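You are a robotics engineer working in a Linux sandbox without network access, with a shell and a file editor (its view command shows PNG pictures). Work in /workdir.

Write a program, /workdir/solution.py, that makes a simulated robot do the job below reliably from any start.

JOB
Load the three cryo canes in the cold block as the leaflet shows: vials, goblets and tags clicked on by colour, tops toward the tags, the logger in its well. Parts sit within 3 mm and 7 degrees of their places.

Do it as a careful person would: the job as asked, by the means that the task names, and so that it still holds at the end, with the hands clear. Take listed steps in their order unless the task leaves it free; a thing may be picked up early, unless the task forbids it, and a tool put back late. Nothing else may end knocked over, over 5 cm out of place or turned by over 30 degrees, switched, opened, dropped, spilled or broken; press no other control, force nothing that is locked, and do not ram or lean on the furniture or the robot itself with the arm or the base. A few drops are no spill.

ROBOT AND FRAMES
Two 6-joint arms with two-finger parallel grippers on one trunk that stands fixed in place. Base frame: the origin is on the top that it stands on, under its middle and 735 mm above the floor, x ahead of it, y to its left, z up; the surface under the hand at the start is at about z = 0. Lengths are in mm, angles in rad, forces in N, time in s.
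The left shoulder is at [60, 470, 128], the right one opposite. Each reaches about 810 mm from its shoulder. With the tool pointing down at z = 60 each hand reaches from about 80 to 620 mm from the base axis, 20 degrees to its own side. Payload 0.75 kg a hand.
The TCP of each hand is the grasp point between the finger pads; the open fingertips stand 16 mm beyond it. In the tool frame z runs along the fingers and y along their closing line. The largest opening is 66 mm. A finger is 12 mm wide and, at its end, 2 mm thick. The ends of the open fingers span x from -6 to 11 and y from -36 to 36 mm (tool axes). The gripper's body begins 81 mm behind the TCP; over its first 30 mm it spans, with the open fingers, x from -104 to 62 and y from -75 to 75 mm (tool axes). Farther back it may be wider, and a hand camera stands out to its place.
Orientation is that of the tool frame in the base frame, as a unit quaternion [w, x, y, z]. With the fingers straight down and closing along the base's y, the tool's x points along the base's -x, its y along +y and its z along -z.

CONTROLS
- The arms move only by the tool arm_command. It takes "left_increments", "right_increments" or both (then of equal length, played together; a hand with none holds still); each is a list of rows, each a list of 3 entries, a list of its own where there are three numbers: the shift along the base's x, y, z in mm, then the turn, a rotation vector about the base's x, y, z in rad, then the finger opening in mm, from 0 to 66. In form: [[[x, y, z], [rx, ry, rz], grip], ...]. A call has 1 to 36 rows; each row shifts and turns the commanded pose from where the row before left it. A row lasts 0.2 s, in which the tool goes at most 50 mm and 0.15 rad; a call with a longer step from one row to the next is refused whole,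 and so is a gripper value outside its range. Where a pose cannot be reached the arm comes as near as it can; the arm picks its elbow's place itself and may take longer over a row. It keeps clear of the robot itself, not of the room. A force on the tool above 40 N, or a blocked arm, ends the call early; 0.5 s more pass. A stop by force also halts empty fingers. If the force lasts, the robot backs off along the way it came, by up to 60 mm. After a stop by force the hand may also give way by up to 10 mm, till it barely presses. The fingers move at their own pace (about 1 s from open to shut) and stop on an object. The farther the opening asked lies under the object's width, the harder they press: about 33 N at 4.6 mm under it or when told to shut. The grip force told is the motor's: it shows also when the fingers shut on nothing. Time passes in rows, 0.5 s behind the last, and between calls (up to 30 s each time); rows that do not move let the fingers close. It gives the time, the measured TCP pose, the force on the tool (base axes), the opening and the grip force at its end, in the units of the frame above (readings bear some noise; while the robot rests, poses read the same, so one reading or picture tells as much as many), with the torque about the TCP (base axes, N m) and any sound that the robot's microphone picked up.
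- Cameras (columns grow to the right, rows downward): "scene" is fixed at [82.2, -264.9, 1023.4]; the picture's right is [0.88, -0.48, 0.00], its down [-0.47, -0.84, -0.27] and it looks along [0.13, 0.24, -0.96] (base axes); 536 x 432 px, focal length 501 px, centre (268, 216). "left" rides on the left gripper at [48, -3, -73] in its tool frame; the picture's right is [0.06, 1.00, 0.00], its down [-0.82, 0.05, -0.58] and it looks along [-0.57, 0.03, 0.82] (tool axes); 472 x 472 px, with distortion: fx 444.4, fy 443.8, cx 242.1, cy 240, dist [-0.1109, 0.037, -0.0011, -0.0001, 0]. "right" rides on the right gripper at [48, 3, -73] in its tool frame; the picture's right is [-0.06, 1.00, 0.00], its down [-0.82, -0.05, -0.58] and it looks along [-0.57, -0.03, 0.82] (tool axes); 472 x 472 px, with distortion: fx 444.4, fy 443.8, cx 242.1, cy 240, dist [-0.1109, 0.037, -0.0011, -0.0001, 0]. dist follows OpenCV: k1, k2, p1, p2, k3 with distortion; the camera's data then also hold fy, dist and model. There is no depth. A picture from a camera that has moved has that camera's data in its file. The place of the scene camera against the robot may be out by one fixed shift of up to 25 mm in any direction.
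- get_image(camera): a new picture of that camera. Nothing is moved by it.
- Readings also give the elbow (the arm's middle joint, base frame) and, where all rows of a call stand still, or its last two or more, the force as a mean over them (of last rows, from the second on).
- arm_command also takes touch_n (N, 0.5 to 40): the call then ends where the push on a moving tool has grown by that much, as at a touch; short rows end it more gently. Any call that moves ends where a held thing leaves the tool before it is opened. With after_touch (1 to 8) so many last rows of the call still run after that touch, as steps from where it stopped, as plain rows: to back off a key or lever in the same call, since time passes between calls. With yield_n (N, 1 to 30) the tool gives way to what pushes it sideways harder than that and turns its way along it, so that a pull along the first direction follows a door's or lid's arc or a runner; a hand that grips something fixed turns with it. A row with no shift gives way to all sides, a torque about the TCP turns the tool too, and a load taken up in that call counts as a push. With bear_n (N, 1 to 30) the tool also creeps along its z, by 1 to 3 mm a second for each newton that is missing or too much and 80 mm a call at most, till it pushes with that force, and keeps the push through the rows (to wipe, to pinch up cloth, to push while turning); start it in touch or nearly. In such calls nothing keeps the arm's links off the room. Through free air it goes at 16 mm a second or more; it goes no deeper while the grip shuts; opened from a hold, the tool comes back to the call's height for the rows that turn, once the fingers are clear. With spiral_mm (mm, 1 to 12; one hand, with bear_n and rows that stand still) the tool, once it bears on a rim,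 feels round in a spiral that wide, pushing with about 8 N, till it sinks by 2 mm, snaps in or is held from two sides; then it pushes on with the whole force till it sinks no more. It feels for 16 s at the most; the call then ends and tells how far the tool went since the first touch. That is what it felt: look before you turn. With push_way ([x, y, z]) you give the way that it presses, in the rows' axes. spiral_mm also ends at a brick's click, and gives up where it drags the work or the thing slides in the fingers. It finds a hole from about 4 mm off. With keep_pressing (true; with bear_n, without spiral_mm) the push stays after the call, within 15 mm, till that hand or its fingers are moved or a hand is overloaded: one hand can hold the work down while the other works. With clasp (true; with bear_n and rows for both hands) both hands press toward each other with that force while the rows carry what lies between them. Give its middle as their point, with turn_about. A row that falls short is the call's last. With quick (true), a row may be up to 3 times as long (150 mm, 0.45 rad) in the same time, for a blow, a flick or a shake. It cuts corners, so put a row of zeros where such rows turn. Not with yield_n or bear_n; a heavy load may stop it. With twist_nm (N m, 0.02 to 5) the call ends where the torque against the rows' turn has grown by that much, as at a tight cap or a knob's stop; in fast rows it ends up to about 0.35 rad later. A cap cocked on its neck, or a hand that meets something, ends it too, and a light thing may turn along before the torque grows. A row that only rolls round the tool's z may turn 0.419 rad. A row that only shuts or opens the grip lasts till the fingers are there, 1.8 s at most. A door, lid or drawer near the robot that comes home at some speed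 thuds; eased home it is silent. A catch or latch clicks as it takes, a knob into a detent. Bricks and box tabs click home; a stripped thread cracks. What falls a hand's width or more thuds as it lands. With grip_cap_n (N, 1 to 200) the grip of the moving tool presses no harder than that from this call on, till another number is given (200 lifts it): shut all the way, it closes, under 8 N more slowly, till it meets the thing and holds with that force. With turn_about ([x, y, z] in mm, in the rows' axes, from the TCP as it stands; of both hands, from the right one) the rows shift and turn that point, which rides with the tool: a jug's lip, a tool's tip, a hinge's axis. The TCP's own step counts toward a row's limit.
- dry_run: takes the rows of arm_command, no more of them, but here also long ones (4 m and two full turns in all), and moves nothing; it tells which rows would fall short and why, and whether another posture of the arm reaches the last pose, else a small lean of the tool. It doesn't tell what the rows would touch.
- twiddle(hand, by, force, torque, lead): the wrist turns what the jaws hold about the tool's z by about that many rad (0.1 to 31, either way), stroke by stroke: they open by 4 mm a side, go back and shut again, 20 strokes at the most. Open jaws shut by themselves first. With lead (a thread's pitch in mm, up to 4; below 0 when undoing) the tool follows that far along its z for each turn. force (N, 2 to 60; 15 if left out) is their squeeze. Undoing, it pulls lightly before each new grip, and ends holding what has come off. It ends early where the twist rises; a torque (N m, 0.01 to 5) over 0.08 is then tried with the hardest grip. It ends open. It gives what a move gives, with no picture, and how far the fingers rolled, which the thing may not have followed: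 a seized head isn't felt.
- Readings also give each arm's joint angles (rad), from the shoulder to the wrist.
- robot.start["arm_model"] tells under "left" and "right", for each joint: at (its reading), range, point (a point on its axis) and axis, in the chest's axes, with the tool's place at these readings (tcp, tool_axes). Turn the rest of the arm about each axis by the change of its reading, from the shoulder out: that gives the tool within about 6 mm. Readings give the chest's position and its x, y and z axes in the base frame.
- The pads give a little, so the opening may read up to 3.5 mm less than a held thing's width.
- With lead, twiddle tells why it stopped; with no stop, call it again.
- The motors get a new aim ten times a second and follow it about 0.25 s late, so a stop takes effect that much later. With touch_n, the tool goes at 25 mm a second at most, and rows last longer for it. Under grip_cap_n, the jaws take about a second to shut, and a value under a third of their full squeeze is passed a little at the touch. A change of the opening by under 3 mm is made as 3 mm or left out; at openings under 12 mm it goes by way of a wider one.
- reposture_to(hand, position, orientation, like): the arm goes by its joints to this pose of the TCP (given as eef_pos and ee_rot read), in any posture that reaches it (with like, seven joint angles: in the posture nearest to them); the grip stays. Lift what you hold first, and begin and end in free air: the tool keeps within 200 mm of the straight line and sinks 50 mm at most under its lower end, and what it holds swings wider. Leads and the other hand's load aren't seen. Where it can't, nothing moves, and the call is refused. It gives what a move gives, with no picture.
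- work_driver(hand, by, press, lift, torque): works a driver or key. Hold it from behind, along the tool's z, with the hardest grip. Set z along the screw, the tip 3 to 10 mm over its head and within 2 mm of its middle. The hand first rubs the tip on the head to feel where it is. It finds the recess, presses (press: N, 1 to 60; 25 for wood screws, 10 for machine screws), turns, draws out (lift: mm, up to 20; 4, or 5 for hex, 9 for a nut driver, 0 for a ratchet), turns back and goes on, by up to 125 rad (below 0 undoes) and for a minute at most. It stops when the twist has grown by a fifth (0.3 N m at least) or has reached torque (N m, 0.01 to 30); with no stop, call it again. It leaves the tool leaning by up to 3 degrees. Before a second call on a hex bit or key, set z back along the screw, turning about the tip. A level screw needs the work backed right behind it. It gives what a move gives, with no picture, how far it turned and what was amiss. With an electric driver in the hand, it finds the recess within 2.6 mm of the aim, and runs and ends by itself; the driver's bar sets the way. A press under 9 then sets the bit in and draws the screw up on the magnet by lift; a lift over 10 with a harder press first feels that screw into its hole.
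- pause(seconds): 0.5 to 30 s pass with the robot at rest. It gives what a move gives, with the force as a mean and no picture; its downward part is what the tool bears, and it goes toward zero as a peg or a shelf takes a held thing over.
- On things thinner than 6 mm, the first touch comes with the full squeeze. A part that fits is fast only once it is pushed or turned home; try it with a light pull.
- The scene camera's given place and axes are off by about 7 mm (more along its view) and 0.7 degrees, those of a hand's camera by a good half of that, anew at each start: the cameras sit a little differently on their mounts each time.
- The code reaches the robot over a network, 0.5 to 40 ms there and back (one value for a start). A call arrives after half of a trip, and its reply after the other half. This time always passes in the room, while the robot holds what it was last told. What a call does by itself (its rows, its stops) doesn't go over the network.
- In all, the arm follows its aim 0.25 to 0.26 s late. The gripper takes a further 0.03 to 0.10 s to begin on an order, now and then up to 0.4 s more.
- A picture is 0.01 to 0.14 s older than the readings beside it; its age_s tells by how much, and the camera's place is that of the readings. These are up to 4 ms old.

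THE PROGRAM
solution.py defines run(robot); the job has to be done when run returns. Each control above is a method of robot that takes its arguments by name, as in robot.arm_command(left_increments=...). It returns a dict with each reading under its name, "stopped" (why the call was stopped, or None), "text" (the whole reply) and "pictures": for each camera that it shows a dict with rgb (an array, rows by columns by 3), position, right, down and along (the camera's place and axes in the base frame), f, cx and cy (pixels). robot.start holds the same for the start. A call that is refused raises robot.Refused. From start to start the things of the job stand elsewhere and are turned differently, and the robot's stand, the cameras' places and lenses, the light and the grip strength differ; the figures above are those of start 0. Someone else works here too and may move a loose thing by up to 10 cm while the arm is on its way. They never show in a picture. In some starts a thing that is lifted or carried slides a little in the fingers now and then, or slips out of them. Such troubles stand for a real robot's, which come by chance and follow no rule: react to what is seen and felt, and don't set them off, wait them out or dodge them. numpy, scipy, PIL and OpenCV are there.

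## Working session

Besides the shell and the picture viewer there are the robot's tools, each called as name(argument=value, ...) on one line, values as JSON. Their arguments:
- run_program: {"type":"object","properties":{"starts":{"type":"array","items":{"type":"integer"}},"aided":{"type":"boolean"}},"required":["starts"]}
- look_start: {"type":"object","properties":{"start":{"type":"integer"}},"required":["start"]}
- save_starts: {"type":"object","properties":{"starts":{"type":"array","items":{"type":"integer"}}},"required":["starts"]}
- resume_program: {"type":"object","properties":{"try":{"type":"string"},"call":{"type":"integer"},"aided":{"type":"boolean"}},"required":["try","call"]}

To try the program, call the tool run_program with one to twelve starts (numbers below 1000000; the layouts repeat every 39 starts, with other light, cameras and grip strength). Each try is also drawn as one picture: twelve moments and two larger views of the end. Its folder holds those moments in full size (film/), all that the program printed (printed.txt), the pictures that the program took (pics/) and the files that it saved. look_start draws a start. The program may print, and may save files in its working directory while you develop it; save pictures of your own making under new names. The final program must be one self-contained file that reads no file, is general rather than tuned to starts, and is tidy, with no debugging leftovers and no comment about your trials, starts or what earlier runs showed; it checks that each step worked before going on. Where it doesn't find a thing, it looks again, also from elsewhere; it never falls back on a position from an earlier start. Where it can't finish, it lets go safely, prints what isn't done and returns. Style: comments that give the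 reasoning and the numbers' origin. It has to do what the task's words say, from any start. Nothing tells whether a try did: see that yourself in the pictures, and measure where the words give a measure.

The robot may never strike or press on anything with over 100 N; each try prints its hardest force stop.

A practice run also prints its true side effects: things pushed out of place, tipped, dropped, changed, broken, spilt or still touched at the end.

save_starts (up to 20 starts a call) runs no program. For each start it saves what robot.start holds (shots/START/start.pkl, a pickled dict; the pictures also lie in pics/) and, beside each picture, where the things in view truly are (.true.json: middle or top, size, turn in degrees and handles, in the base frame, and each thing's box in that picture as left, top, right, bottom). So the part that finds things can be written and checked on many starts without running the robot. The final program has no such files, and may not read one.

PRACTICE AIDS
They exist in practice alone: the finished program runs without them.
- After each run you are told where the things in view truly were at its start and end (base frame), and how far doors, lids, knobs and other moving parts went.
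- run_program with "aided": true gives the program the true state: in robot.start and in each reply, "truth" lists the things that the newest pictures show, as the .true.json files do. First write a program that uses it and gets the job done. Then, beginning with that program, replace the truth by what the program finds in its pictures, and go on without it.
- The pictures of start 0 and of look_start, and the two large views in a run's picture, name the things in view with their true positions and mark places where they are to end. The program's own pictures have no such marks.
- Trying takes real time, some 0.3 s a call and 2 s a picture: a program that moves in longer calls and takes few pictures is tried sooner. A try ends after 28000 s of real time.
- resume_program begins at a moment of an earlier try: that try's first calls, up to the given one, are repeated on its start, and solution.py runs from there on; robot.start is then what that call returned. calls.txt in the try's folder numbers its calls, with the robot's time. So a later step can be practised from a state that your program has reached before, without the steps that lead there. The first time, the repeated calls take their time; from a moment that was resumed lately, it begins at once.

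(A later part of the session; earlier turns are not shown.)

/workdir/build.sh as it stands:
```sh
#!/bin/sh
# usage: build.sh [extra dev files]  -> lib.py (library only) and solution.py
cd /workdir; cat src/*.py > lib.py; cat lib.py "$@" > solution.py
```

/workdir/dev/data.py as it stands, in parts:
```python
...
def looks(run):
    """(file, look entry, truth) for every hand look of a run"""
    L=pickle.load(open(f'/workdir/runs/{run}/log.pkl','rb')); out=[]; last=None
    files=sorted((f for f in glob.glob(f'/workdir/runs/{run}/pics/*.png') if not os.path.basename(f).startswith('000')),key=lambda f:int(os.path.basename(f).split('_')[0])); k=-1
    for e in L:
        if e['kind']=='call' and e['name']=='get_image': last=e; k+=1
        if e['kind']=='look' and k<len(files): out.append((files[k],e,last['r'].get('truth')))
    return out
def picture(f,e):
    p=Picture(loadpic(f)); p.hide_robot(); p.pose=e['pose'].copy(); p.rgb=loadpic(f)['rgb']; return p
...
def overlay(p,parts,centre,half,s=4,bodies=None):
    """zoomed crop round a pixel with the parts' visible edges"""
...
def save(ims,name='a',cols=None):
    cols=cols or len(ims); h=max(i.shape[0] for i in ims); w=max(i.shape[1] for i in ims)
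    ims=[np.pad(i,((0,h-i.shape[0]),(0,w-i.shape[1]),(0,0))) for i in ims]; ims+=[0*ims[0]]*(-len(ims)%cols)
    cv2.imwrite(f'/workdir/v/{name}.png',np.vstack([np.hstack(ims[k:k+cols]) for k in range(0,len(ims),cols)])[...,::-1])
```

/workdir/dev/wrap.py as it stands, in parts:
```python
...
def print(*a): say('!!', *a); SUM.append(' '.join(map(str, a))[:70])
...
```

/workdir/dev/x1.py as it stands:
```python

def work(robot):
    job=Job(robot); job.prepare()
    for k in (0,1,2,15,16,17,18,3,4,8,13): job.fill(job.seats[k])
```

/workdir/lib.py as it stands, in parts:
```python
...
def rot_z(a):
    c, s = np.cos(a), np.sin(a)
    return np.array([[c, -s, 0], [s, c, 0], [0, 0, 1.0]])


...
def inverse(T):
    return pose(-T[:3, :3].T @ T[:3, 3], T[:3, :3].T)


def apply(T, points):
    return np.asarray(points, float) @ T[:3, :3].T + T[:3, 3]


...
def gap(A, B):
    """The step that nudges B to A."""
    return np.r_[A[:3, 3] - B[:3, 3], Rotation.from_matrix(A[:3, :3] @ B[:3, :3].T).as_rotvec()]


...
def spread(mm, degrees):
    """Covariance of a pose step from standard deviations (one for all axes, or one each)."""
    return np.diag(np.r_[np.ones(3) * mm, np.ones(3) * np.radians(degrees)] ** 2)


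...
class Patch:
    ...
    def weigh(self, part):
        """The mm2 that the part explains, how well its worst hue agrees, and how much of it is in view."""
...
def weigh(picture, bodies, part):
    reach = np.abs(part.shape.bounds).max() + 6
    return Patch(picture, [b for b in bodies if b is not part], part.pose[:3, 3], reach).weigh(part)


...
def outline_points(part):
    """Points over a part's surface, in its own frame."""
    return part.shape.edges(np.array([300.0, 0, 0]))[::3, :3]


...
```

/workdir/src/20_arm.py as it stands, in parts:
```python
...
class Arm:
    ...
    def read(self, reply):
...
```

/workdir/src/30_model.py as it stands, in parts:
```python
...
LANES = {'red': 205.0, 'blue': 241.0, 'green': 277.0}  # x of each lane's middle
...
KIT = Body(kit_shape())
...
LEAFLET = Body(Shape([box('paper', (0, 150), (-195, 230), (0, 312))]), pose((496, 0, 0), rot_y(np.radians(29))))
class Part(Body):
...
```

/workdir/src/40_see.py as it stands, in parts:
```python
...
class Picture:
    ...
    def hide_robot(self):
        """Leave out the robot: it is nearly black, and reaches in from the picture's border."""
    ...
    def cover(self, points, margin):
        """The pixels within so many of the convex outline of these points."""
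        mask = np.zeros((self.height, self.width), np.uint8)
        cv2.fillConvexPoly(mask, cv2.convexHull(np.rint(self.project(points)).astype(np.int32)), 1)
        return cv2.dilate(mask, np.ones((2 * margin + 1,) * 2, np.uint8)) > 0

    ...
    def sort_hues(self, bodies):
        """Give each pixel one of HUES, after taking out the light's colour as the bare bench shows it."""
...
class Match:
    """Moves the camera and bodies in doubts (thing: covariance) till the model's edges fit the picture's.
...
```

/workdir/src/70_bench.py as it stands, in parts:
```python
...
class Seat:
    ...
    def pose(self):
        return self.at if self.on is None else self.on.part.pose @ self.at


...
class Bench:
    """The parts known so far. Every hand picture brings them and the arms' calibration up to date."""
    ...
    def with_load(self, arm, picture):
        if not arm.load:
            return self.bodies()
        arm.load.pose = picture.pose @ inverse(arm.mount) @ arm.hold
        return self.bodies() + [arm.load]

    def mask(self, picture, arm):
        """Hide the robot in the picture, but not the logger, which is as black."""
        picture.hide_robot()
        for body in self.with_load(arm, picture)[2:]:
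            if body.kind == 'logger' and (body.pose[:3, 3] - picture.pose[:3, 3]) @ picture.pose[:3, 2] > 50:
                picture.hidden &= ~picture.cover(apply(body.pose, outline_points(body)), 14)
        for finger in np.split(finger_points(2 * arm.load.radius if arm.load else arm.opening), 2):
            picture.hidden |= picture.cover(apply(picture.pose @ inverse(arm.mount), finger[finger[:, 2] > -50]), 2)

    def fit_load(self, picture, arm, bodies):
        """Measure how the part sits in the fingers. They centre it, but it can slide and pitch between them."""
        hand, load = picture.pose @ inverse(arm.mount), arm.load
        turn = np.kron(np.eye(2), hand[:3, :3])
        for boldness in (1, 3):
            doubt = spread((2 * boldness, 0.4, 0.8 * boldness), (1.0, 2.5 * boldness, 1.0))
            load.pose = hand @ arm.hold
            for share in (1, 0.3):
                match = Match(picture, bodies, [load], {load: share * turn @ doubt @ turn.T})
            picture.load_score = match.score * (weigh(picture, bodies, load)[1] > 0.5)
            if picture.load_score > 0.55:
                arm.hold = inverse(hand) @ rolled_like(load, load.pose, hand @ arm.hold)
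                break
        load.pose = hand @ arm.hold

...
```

```bash
cd /workdir && cut -c1-220 runs/012_start0/notes.txt | grep -v "look.*\]$" | head -120; echo; grep -n "look" runs/012_start0/notes.txt | grep -c UNLOC
```

```text
12 == red cane [205.  20.] right from [ 325. -225.   16.] cost 0.4 direct [9.5 0.  5.5] 30 lean [0, 0] t 36 0.0
29       settle 2 0.6 [ 0.1 -0.4  2. ]
31    press 9.0 calls 1 F [-0.7 -0.8  9.5]  moved [ 0.4 -0.5 -2.2] at [204.7  19.4  29.3]
38    misfit red cane 0.8 [ 0.3 -0.4  0. ]
38 == blue cane [241.  20.] right from [ 325. -265.   16.] cost 0.4 direct [9.5 0.  5.5] 30 lean [0, 0] t 67 0.0
56    press 9.0 calls 2 F [-0.9 -0.3 10.3]  moved [ 0.1  0.1 -1. ] at [240.6  19.6  29.1]
63    misfit blue cane 1.0 [ 0.3 -0.2  0. ]
63 == green cane [277.  20.] right from [ 325. -185.   16.] cost 0.8 direct [20.   0.   5.5] 30 lean [0, 0] t 99 0.0
74    STOPPED stopped in row 1 (right hand): the held thing left the tool; the commanded pose is now the measured one | ['stopped in row 1 (right hand): the held thing left the tool; the commanded pose is now the measure
74 !! green cane: the right arm was stopped: stopped in row 1 (right hand): the held thing left the tool; the commanded pose is now the measured one
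80 == green cane [277.  20.] right from [ 333. -185.   16.] cost 0.8 direct [20.   0.   5.5] 30 lean [0, 0] t 121 0.5
88       settle 1 0.5 [ 0.1 -0.1  0.3]
96       settle 1 0.8 [ 0.3 -0.4  0.1]
99    press 9.0 calls 1 F [ 1.1  2.6 12.9]  moved [ 0.1  0.  -0.3] at [277.4  20.3  29.6]
106    misfit green cane 0.7 [-0.4  0.   0. ]
106 == red tag [205. 155.] right from [366. 115.  15.] cost 0.5 direct [ 0.4  0.  -2.8] 29 lean [7, 7] t 151 0.9
114       settle 1 2.0 [0.5 0.6 1.2]
121       look 31 r [205. 155.  48.]  [-0.   0.2  0.3] hold 0.84 [ 0.5 -0.1 -1. ] [ -6.5  -0.3 -83.5] 
122       settle 1 0.8 [ 0.2 -0.7 -1.8]
123       look 32 r [205. 155.  46.]  [-0.1  0.   0.1] hold 0.82 [ 0.5 -0.1 -1. ] [ -6.8  -0.4 -83.2] 
125    press 9.0 calls 1 F [ 2.6 10.  11.1]  moved [ 0.   0.1 -0.3] at [204.9 155.6  38.7]
126       look 33 r [205. 156.  38.]  [ 0.3 -0.1  0.2] hold 0.73 [ 0.6 -0.1 -1. ] [ -7.2  -0.4 -82.8] 
128    heard snap
128    press 35.0 calls 2 F [ 2.1  7.9 21.9] clicked moved [-0.3 -0.2 -1.3] at [204.8 155.2  37.6]
134    misfit red tag 0.2 
134 == blue tag [241. 155.] left from [365. 165.  15.] cost 0.3 direct [ 0.   0.  -2.8] 29 lean [0, 0] t 185 0.0
147       look 37 l [243. 157.  67.]  [0.  0.7 0. ] hold 0.71 [ 0.  -0.1 -4. ] [  0.9  -0.5 -89. ] 
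149       look 38 l [242. 157.  45.]  [-0.  -0.2 -0.3] hold 0.6 [ 0.1 -0.1 -3.9] [  0.9  -0.6 -88.9] 
151       settle 2 0.6 [-0.1 -0.1  2.7]
152       look 39 l [241. 155.  48.]  [0.2 0.  0. ] hold 0.61 [ 0.1 -0.1 -4. ] [  0.9  -0.7 -88.9] 
153    press 9.0 calls 0 F [ 1.4 -3.   8.8]  moved [0. 0. 0.] at [241.  155.   39.4]
154       look 40 l [241. 155.  35.]  [ 0.2 -0.1  0.1] hold 0.7 [ 0.1 -0.1 -4. ] [  1.2  -0.7 -88.6] 
155    heard snap
155    press 35.0 calls 1 F [ 1.5 -2.2 16.9] clicked moved [-0.2  0.3 -1. ] at [241.1 155.2  38.5]
161    misfit blue tag 0.1 
161 == green tag [278. 156.] left from [468. 165.  15.] cost 0.9 direct [-0.4  0.  -2.8] 29 lean [8, 7] t 221 0.2
170       settle 1 1.9 [ 1.1  0.3 -0.9]
175       look 44 l [277. 158.  69.]  [-0.5 -0.4  1.2] hold 0.3 [-0.9  0.  -3.4] [  7.5   0.  -82.5] 
177       look 45 l [278. 159.  46.]  [-0.  0. -0.] hold 0.28 [-0.9  0.  -3.4] [  7.5   0.  -82.5] 
187       settle 10 2.2 [-1.8 -1.  -1.3]
188       look 46 l [276. 156.  44.]  [ 0.2  0.1 -0. ] hold 0.0 [-0.9  0.  -3.4] [  7.5   0.  -82.5] 
192       settle 4 0.6 [-0.4  0.1  1.1]
194    press 9.0 calls 1 F [-1.5  2.6  9.5]  moved [0. 0. 0.] at [277.9 154.8  41.7]
195       look 47 l [278. 156.  38.]  [ 0.1 -0.  -0. ] hold 0.0 [-0.9  0.  -3.4] [  7.5   0.  -82.5] 
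196    heard snap
196    press 35.0 calls 1 F [-1.8  3.6 19.7] clicked moved [-0.4  0.3 -1.5] at [277.5 155.1  40.2]
202    misfit green tag 0.3 
202 == logger [ 308. -105.] right from [ 419. -130.   31.] cost 0.3 direct [0.  0.  6.2] 31 lean [0, 0] t 272 0.0
211       settle 1 0.9 [ 0.  -0.4 -0.5]
220    press 9.0 calls 0 F [ 0.2  0.3 11.1]  moved [0. 0. 0.] at [ 308.1 -104.4   53.7]
226    misfit logger 1.4 [0. 0. 0.]
226 == red vial [204. 117.] left from [313. 235.  14.] cost 0.4 direct [-2.8  0.  -0. ] 26 lean [0, 0] t 301 2.9
234       settle 1 0.7 [-0.2  0.6 -0.8]
237       settle 2 1.6 [-0.4  0.3 -1. ]
246       settle 2 0.4 [ 0.3 -0.2 -0.4]
249    press 9.0 calls 1 F [ 1.8 -5.7 13.2]  moved [-0.2  0.2 -0.5] at [204.6 118.9  36.8]
252    heard snap
252    press 35.0 calls 2 F [ 1.9 -4.7 26.4] clicked moved [-0.3 -0.1 -0.5] at [204.6 118.4  36.3]
258    misfit red vial 0.9 [0.5 0.  0.2]
258 == red vial [205.  65.] left from [180. 266.  14.] cost 0.1 direct [-2.8  0.  -0. ] 26 lean [1, 0] t 342 1.9
266       settle 1 1.6 [-1.2 -0.2  0.6]
283       settle 10 1.4 [ 0.4 -1.2  3.1]
285       settle 1 0.6 [ 0.3 -0.  -2.5]
287    press 9.0 calls 1 F [ 2.1 -6.9 11.5]  moved [-0.   0.  -0.1] at [204.6  65.9  36.9]
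290    heard snap
290    press 35.0 calls 2 F [ 1.  -2.  24.4] clicked moved [ 0.1 -0.1 -0.3] at [204.6  65.9  36.6]
296    misfit red vial 0.5 [0.2 0.2 0.2]
300 == blue vial [241. 117.] left from [174. 355.  14.] cost 0.1 direct [-2.8  0.  -0. ] 26 lean [0, 0] t 391 2.3
307       settle 1 1.3 [-1.2  0.4  0.2]
318       settle 3 0.5 [-0.3 -0.3 -1.1]
321    press 9.0 calls 1 F [ 0.9 -2.3 12.4]  moved [-0.7  0.3 -1. ] at [240.6 116.1  36.9]
323    heard snap
323    press 35.0 calls 1 F [ 0.6 -0.7 20.7] clicked moved [-0. -0. -0.] at [240.7 116.1  36.5]
329    misfit blue vial 1.2 [-0.   0.1  0.2]
329 == green goblet [278.  80.] right from [ 397. -315.   14.] cost 0.3 direct [2.8 0.  0. ] 26 lean [0, 0] t 425 0.6
345       settle 1 0.5 [-0.2 -0.3 -0.7]
348    press 9.0 calls 1 F [-0.9 -2.  10.5]  moved [-0.1  0.1 -0. ] at [277.6  79.8  37.7]
350    heard snap
350    press 35.0 calls 1 F [ 0.4  0.5 16.7] clicked moved [ 0.1 -0.  -0.1] at [277.8  79.8  37.6]
356    misfit green goblet 0.2 [-0.6  0.5  0.2]

1
```

```bash
cd /workdir && export OMP_NUM_THREADS=1 && cat > dev/calls.py <<'E'
import pickle,sys,numpy as np
np.set_printoptions(precision=1,suppress=True,linewidth=200)
L=pickle.load(open(f'/workdir/runs/{sys.argv[1]}/log.pkl','rb'))
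c={e['n']:e for e in L if e['kind']=='call'}
for n in range(int(sys.argv[2]),int(sys.argv[3])+1):
    e=c[n]; r=e['r']
    if e['name']=='get_image':
        print(n,'img',*[(x['name'],x['centre'],x['yaw'],x['tilt'],x['foot_top_z']) for x in r.get('truth') or [] if len(sys.argv)>4 and sys.argv[4] in x['name']]); continue
    s=e['args'].get('hand') or [k for k in e['args'] if 'incr' in k][0].split('_')[0]
    rows=e['args'].get(s+'_increments',[[[0,0,0],0,0]])
    print(n,s[0],r['clock'],'cmd',np.sum([a[0] for a in rows],0),len(rows),rows[-1][2].__round__(),'pos',r[s+'_eef_pos'],'F',r[s+'_contact_force'],'open',r[s+'_opening'],r[s+'_grip_force'],r.get('heard',''),r['stopped'] or '')
E
python dev/calls.py 012_start1 306 318 "green cane"; python dev/calls.py 012_start0 72 80 "green cane";python dev/calls.py 012_start0 176 188
```

```text
306 r 395.3 cmd [-2.4 -1.9 -0.3] 1 0 pos [280.0, 81.3, 56.3] F [-1.3, -3.8, 0.7] open 11.1 33.4  
307 r 396.1 cmd [0.4 1.1 0.1] 1 0 pos [280.0, 82.3, 56.5] F [-2.2, -4.0, 1.2] open 11.1 33.0  
308 r 398.0 cmd [  0.7  -1.3 -15.3] 7 0 pos [281.1, 82.7, 44.4] F [-0.8, -2.4, 3.6] open 11.1 32.9  
309 r 399.5 cmd [-2.8 -2.7 -9.5] 5 0 pos [280.9, 82.4, 43.6] F [-3.9, -11.7, 6.5] open 11.3 33.2  
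310 img ('green cane', [278.0, 21.0, 36.0], -90.0, 0, [30.0, 41.0])
311 r 401.4 cmd [ -2.5  -3.9 -13.8] 5 0 pos [281.0, 82.1, 43.5] F [2.3, 6.6, 19.1] open 11.3 32.8  
312 r 402.9 cmd [ -2.6  -4.8 -13.6] 5 0 pos [281.1, 82.1, 43.4] F [-3.2, -11.6, 20.2] open 11.3 32.9 snap 
313 r 404.2 cmd [11.1 12.7 47.8] 3 0 pos [281.5, 84.6, 50.3] F [2.5, 5.0, 1.8] open 11.3 32.4  
314 r 405.1 cmd [0 0 0] 1 19 pos [282.0, 84.9, 49.9] F [3.4, 9.2, 2.9] open 18.5 0.0  
315 r 406.5 cmd [ 0.8  1.9 13.5] 4 19 pos [282.6, 85.7, 62.1] F [-4.3, -11.0, -1.7] open 18.5 0.1  
316 r 407.6 cmd [0.2 0.6 9.9] 3 19 pos [283.1, 86.7, 73.9] F [-6.5, -17.0, -2.6] open 18.5 0.1  
317 r 408.9 cmd [0 0 0] 1 66 pos [283.5, 86.5, 71.7] F [0.6, 4.6, 2.4] open 65.9 0.0  
318 img ('green cane', [278.0, 20.0, 37.0], -90.0, 10, [30.0, 44.0])
72 r 111.8 cmd [ 3.6  2.5 25.6] 4 0 pos [347.7, -283.5, 54.3] F [1.0, 0.5, -6.4] open 15.8 32.9  
73 r 113.1 cmd [-1.2 -0.1 35. ] 4 0 pos [347.3, -283.4, 89.1] F [0.9, 0.1, -6.5] open 12.8 0.0  
74 r 114.0 cmd [-77.  228.6  -6.6] 21 0 pos [347.6, -283.1, 89.7] F [3.1, 2.3, 0.9] open 0.0 22.9  stopped in row 1 (right hand): the held thing left the tool; the commanded pose is now the measured one
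75 r 114.9 cmd [2.6 1.6 5.8] 2 0 pos [348.8, -282.5, 90.6] F [-0.8, 0.2, -3.7] open 0.0 22.5  
76 r 115.8 cmd [0 0 0] 1 8 pos [348.9, -282.6, 90.6] F [2.5, 2.0, -4.2] open 8.0 0.1  
77 r 117.2 cmd [ 2.   1.5 21.9] 4 8 pos [350.8, -281.2, 110.2] F [1.3, 0.4, -5.6] open 8.0 0.0  
78 r 117.9 cmd [0 0 0] 1 0 pos [350.3, -281.2, 109.2] F [-0.2, 0.4, 2.8] open 8.0 0.0  
79 r 120.7 cmd [-63.7 -12.8 100.5] 11 66 pos [286.4, -295.7, 206.5] F [-6.2, -5.0, -2.9] open 66.0 0.2  
80 img ('green cane', [333.0, -285.0, 22.0], 179.0, 0, [16.0, 28.0])
176 l 250.2 cmd [  1.5   1.1 -38.2] 4 0 pos [283.1, 53.2, 62.7] F [2.3, -5.9, 11.5] open 14.8 33.3  
177 img
178 l 251.5 cmd [-1.1 -1.3 -0.2] 1 0 pos [283.1, 53.1, 62.6] F [1.7, -4.5, 12.3] open 14.8 32.6  
179 l 252.2 cmd [-1.  -1.2 -0.2] 1 0 pos [283.2, 52.7, 62.5] F [3.1, -7.0, 11.8] open 14.8 32.8  
180 l 253.0 cmd [-1.1 -0.5 -0.1] 1 0 pos [283.2, 52.5, 62.2] F [2.2, -1.9, 9.4] open 14.8 33.0  
181 l 253.7 cmd [-0.9 -0.4 -0. ] 1 0 pos [283.1, 52.5, 62.2] F [3.2, -2.8, 11.0] open 14.8 33.8  
182 l 254.4 cmd [-0.8 -0.4 -0. ] 1 0 pos [283.2, 52.6, 62.2] F [2.6, -1.9, 10.6] open 14.8 32.4  
183 l 255.2 cmd [-0.8 -0.4 -0. ] 1 0 pos [283.2, 52.7, 62.1] F [1.8, -0.2, 9.0] open 14.8 32.9  
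184 l 255.9 cmd [-0.8 -0.4 -0. ] 1 0 pos [283.2, 52.6, 62.1] F [2.7, -1.5, 9.3] open 14.8 32.9  
185 l 256.6 cmd [-0.8 -0.4 -0. ] 1 0 pos [283.1, 52.6, 62.1] F [1.6, 2.4, 8.5] open 14.8 33.3  
186 l 257.4 cmd [-0.6 -0.3 -0. ] 1 0 pos [280.5, 51.3, 61.0] F [2.1, -0.9, 4.8] open 14.8 33.0  
187 l 258.1 cmd [3.9 1.9 0.1] 1 0 pos [280.3, 51.1, 60.6] F [0.4, -1.7, 3.4] open 14.8 33.1  
188 img
```

```bash
cd /workdir/dev && export OMP_NUM_THREADS=1 && python - <<'E'
from data import *
ims=[]
for run,ks in (('012_start1',(28,43)),('012_start0',(31,38,44,45,47))):
  L=looks(run)
  for k in ks:
    f,e,t=L[k]; p=picture(f,e); q=Part(*e['load']); p.hidden[:]=False
    ims.append(overlay(p,[q],(240,205),(60,75),3))
L=looks('012_start1'); f,e,t=L[-1]; p=picture(f,e); ims.append(cv2.resize(p.rgb,(360,360),interpolation=cv2.INTER_AREA))
save(ims,cols=4)
E
```

```text
(no output)
```

View /workdir/v/a.png

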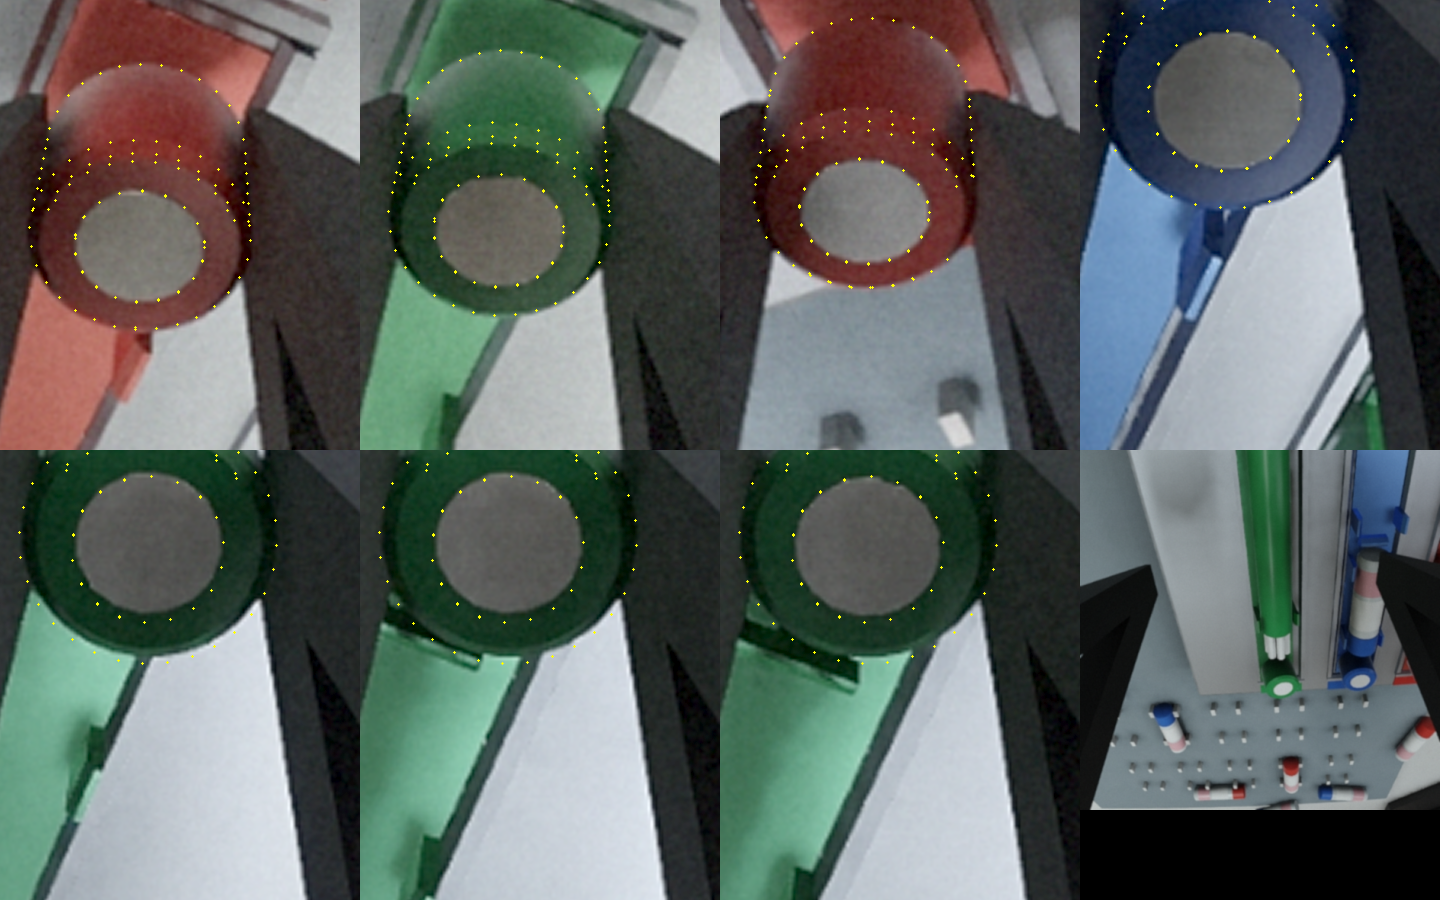

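```bash
cd /workdir && python - <<'E'
s=open('src/70_bench.py').read()
s=s.replace('''        """Hide the robot in the picture, but not the logger, which is as black."""
        picture.hide_robot()
        for body in self.with_load(arm, picture)[2:]:
            if body.kind == 'logger' and (body.pose[:3, 3] - picture.pose[:3, 3]) @ picture.pose[:3, 2] > 50:
                picture.hidden &= ~picture.cover(apply(body.pose, outline_points(body)), 14)
''','''        """Hide the robot in the picture, but not the logger or a load in the fingers' shade, which are as dark."""
        picture.hide_robot()
        for body in self.with_load(arm, picture)[2:]:
            if body.kind == 'logger' or body is arm.load:
                points = apply(body.pose, outline_points(body))
                points = points[(points - picture.pose[:3, 3]) @ picture.pose[:3, 2] > 40]
                if len(points):
                    picture.hidden &= ~picture.cover(points, 14)
''')
s=s.replace("picture.load_score = match.score * (weigh(picture, bodies, load)[1] > 0.5)","picture.load_score = match.score")
open('src/70_bench.py','w').write(s)
E
./build.sh dev/x1.py dev/wrap.py; cd dev; export OMP_NUM_THREADS=1; cat > t20.py <<'E'
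from data import *
import types
ims=[]
for run in sys.argv[1:]:
  L=looks(run)
  for k,(f,e,t) in enumerate(L):
    if not e['load'] or e['load'][0] not in('tag','logger'): continue
    p=picture(f,e); hand=e['pose']@inverse(e['mount']); q=Part(*e['load'])
    b=Bench(None,None); b.parts=[Part(*y[:3]) for y in e['parts']]; h0=inverse(hand)@e['load'][2]
    out=[]
    for d in ((0,0,0),(0,0,3),(2,0,-2)):
        arm=types.SimpleNamespace(mount=e['mount'],opening=e['opening'],load=q,hold=h0.copy()); arm.hold[:3,3]+=d
        b.mask(p,arm); B=b.with_load(arm,p); p.sort_hues(B); b.fit_load(p,arm,B)
        out.append(str((arm.hold[:3,3])[::2].round(1))+' %.2f'%p.load_score)
    print(k,q,h0[:3:2,3].round(1),*out, hand[2,3].round(1))
E
python t20.py 012_start0 012_start1; cat > t21.py <<'E'
from data import *
for run in sys.argv[1:]:
  L=looks(run)
  for k,(f,e,t) in enumerate(L):
    hand=e['pose']@inverse(e['mount'])
    if e['load'] or e['opening']<60 or hand[2,3]>80 or not(195<hand[0,3]<290 and -130<hand[1,3]<170): continue
    p=picture(f,e); P=[Part(*y[:3]) for y in e['parts']]; B=[KIT,LEAFLET]+P
    c=min((q for q in P if q.kind=='cane'),key=lambda q:abs(q.pose[0,3]-hand[0,3])); seat=pose((LANES[c.colour],20,30),rot_z(np.pi/2)); out=[]
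    for rep in range(2):
      c.pose=seat.copy()
      for share in (1,.4):
        m=Match(p,B,[c],{c:spread(np.array([1.2,1.2,.8])*share,np.array([.3,6,.5])*share)})
      out.append(str(gap(c.pose,seat)*[1,1,1,145,57,145])+' %.2f'%m.score)
    print(k,c,hand[1,3].round(),*out)
E
python t21.py 012_start1 012_start0
```

```text
30 red tag [ 0.4 -1. ] [ 0.3 -0.8] 0.75 [-1.1  1.5] 0.59 [ 1.4 -2.5] 0.66 68.7
31 red tag [ 0.5 -1. ] [ 0.4 -0.9] 0.77 [-1.2  1.5] 0.63 [ 1.5 -2.7] 0.69 48.2
32 red tag [ 0.5 -1. ] [ 0.5 -0.9] 0.76 [-1.1  1.5] 0.64 [ 1.4 -2.5] 0.69 46.2
33 red tag [ 0.6 -1. ] [ 0.4 -0.8] 0.75 [-1.   1.5] 0.71 [ 1.8 -2.8] 0.63 37.9
37 blue tag [ 0. -4.] [-0.  -3.9] 0.57 [-1.  -1.3] 0.58 [-0.1 -3.8] 0.57 66.8
38 blue tag [ 0.1 -3.9] [-2.  -0.9] 0.67 [-2.2 -0.6] 0.67 [-2. -1.] 0.66 45.2
39 blue tag [ 0.1 -4. ] [-2.3 -0.5] 0.73 [-2.5 -0.2] 0.70 [-1.  -2.3] 0.58 47.8
40 blue tag [ 0.1 -4. ] [-0.1 -3.9] 0.58 [-1.3 -1.1] 0.57 [ 2.1 -6. ] 0.54 35.5
44 green tag [-0.9 -3.4] [-1.  -2.4] 0.62 [-1.8 -0.2] 0.65 [-3.8  1.1] 0.83 69.4
45 green tag [-0.9 -3.4] [-3.2  0.8] 0.75 [-1.9 -0.2] 0.60 [-1.  -1.2] 0.58 46.3
46 green tag [-0.9 -3.4] [-3.2  1. ] 0.75 [-1.9 -0.1] 0.59 [-3.1  0.7] 0.75 44.5
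47 green tag [-0.9 -3.4] [-2.6  0.5] 0.73 [-2.3 -0. ] 0.62 [ 1.1 -5.4] 0.54 38.4
51 logger [-0.2  5.3] [-0.2  5.2] 0.82 [-1.2  8. ] 0.69 [-0.1  4.9] 0.84 92.3
52 logger [-0.3  5.3] [-0.3  5.3] 0.86 [-1.2  8.1] 0.70 [-0.1  4.8] 0.85 71.7
53 logger [-0.3  5.3] [-0.3  5.3] 0.85 [-1.2  8. ] 0.69 [-0.1  4.9] 0.83 71.7
54 logger [-0.2  5.3] [-0.2  5.3] 0.82 [-1.2  8. ] 0.67 [-0.1  4.8] 0.84 58.9
27 red tag [-1.4 -3.6] [-1.4 -3.5] 0.76 [-2.8 -1.3] 0.61 [-0.6 -4.9] 0.76 67.3
28 red tag [-1.3 -3.5] [-1.4 -3.4] 0.80 [-2.5 -1.2] 0.62 [-0.7 -4.8] 0.77 45.9
29 red tag [-1.4 -3.4] [-1.4 -3.4] 0.74 [-3.  -1.1] 0.61 [-0.7 -4.8] 0.76 47.1
30 red tag [-1.5 -3.3] [-1.7 -3.3] 0.78 [-3.2 -0.9] 0.70 [-0.7 -4.8] 0.81 34.6
34 blue tag [-0.8 -3.3] [-0.8 -3.3] 0.73 [-1.1 -2.7] 0.71 [-0.1 -4.7] 0.73 67.8
35 blue tag [-0.8 -3.4] [-1.  -3.3] 0.69 [-2.6 -0.9] 0.69 [ 0.1 -5. ] 0.70 45.7
36 blue tag [-0.9 -3.4] [-1.  -3.3] 0.70 [-2.6 -0.9] 0.69 [ 0.2 -5.1] 0.67 45.0
37 blue tag [-0.9 -3.4] [-1.  -3.3] 0.78 [-2.6 -1. ] 0.71 [ 0.3 -5.1] 0.70 34.7
41 green tag [-0.5 -2.9] [-0.6 -2.8] 0.71 [-1.6 -0.8] 0.58 [ 0.1 -4.1] 0.66 69.2
42 green tag [-0.4 -3. ] [-0.6 -2.8] 0.63 [-2.3 -0.3] 0.68 [ 0.7 -4.7] 0.62 47.2
43 green tag [-0.4 -3. ] [-0.6 -2.8] 0.66 [-2.3 -0.3] 0.68 [ 0.7 -4.7] 0.60 47.1
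44 green tag [-0.4 -3.1] [-0.6 -2.8] 0.63 [-2.2 -0.5] 0.71 [ 0.7 -4.8] 0.66 36.1
48 logger [-0.1  6.5] [-0.1  6.5] 0.86 [-1.   9.3] 0.65 [-0.   6.2] 0.84 94.2
49 logger [-0.1  6.5] [-0.1  6.5] 0.84 [-1.   9.2] 0.65 [-0.   6.2] 0.84 73.7
50 logger [-0.1  6.5] [-0.1  6.5] 0.86 [-1.   9.3] 0.66 [-0.   6.2] 0.85 73.5
51 logger [-0.2  6.7] [-0.2  6.7] 0.76 [-1.1  9.5] 0.60 [0.  6.1] 0.76 60.1
10 red cane 31.0 [ 0.46 -0.15 -0.19 -0.14 -0.34 -0.1 ] 0.92 [ 0.46 -0.14 -0.19 -0.14 -0.33 -0.1 ] 0.92
17 blue cane 31.0 [ 0.11 -0.35 -0.08 -0.13  0.25  0.24] 0.91 [ 0.11 -0.35 -0.08 -0.12  0.27  0.23] 0.91
24 green cane -5.0 [ 0.57  0.35 -0.14  0.04 -0.29  0.05] 0.92 [ 0.57  0.35 -0.14  0.04 -0.29  0.05] 0.92
31 red cane 158.0 [ 0.6   0.62 -0.81 -0.04 -0.95  0.25] 0.95 [ 0.61  0.62 -0.81 -0.04 -0.95  0.25] 0.95
38 blue cane 154.0 [ 0.05 -0.93 -0.04 -0.06 -0.56  0.58] 0.93 [ 0.05 -0.93 -0.04 -0.06 -0.56  0.58] 0.93
45 green cane 156.0 [ 0.43  0.56 -0.01 -0.32 -0.81  0.32] 0.93 [ 0.43  0.56 -0.   -0.32 -0.81  0.32] 0.92
60 red cane 118.0 [ 0.68  1.04 -0.12 -0.09 -0.18  0.13] 0.92 [ 0.68  1.04 -0.12 -0.09 -0.18  0.13] 0.92
67 red cane 65.0 [ 0.54  0.81 -0.22 -0.17 -0.12  0.21] 0.95 [ 0.54  0.81 -0.22 -0.17 -0.13  0.21] 0.95
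74 blue cane 117.0 [-0.05 -0.56  0.22 -0.08  0.26  0.63] 0.91 [-0.05 -0.56  0.22 -0.08  0.26  0.63] 0.91
82 green cane 85.0 [ 2.1   0.31  0.09  0.04 -9.22 -0.11] 0.68 [ 2.1   0.31  0.09  0.04 -9.22 -0.11] 0.68
10 red cane 28.0 [-0.26 -0.44 -0.32 -0.19 -0.    0.1 ] 0.96 [-0.26 -0.44 -0.32 -0.19  0.    0.1 ] 0.96
17 blue cane 30.0 [-0.32 -0.64 -0.21 -0.17  0.39  0.29] 0.95 [-0.32 -0.64 -0.22 -0.17  0.39  0.29] 0.95
27 green cane 43.0 [ 0.35  0.   -0.15 -0.04  0.37 -0.3 ] 0.95 [ 0.35  0.   -0.15 -0.04  0.37 -0.3 ] 0.95
34 red cane 159.0 [-0.41 -0.48 -0.11 -0.1  -0.03  0.24] 0.90 [-0.41 -0.48 -0.11 -0.1  -0.04  0.23] 0.90
41 blue cane 158.0 [ 0.31 -0.9  -0.05 -0.13 -0.6  -0.04] 0.97 [ 0.31 -0.9  -0.05 -0.13 -0.6  -0.04] 0.97
48 green cane 157.0 [ 0.48 -0.2   0.38 -0.29  0.26 -0.09] 0.95 [ 0.48 -0.2   0.38 -0.29  0.26 -0.09] 0.95
62 red cane 121.0 [-0.49 -0.1  -0.24  0.05  0.04 -0.11] 0.93 [-0.49 -0.1  -0.24  0.05  0.04 -0.1 ] 0.93
69 red cane 68.0 [-0.25  0.72 -0.29 -0.02  0.   -0.04] 0.95 [-0.25  0.72 -0.29 -0.02  0.01 -0.04] 0.95
78 blue cane 119.0 [ 0.06 -0.89  0.19 -0.25  0.26  0.1 ] 0.96 [ 0.06 -0.89  0.19 -0.25  0.26  0.1 ] 0.96
85 green cane 80.0 [ 0.51 -0.14 -0.38 -0.17  0.34 -0.2 ] 0.96 [ 0.51 -0.15 -0.37 -0.16  0.35 -0.19] 0.96
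```

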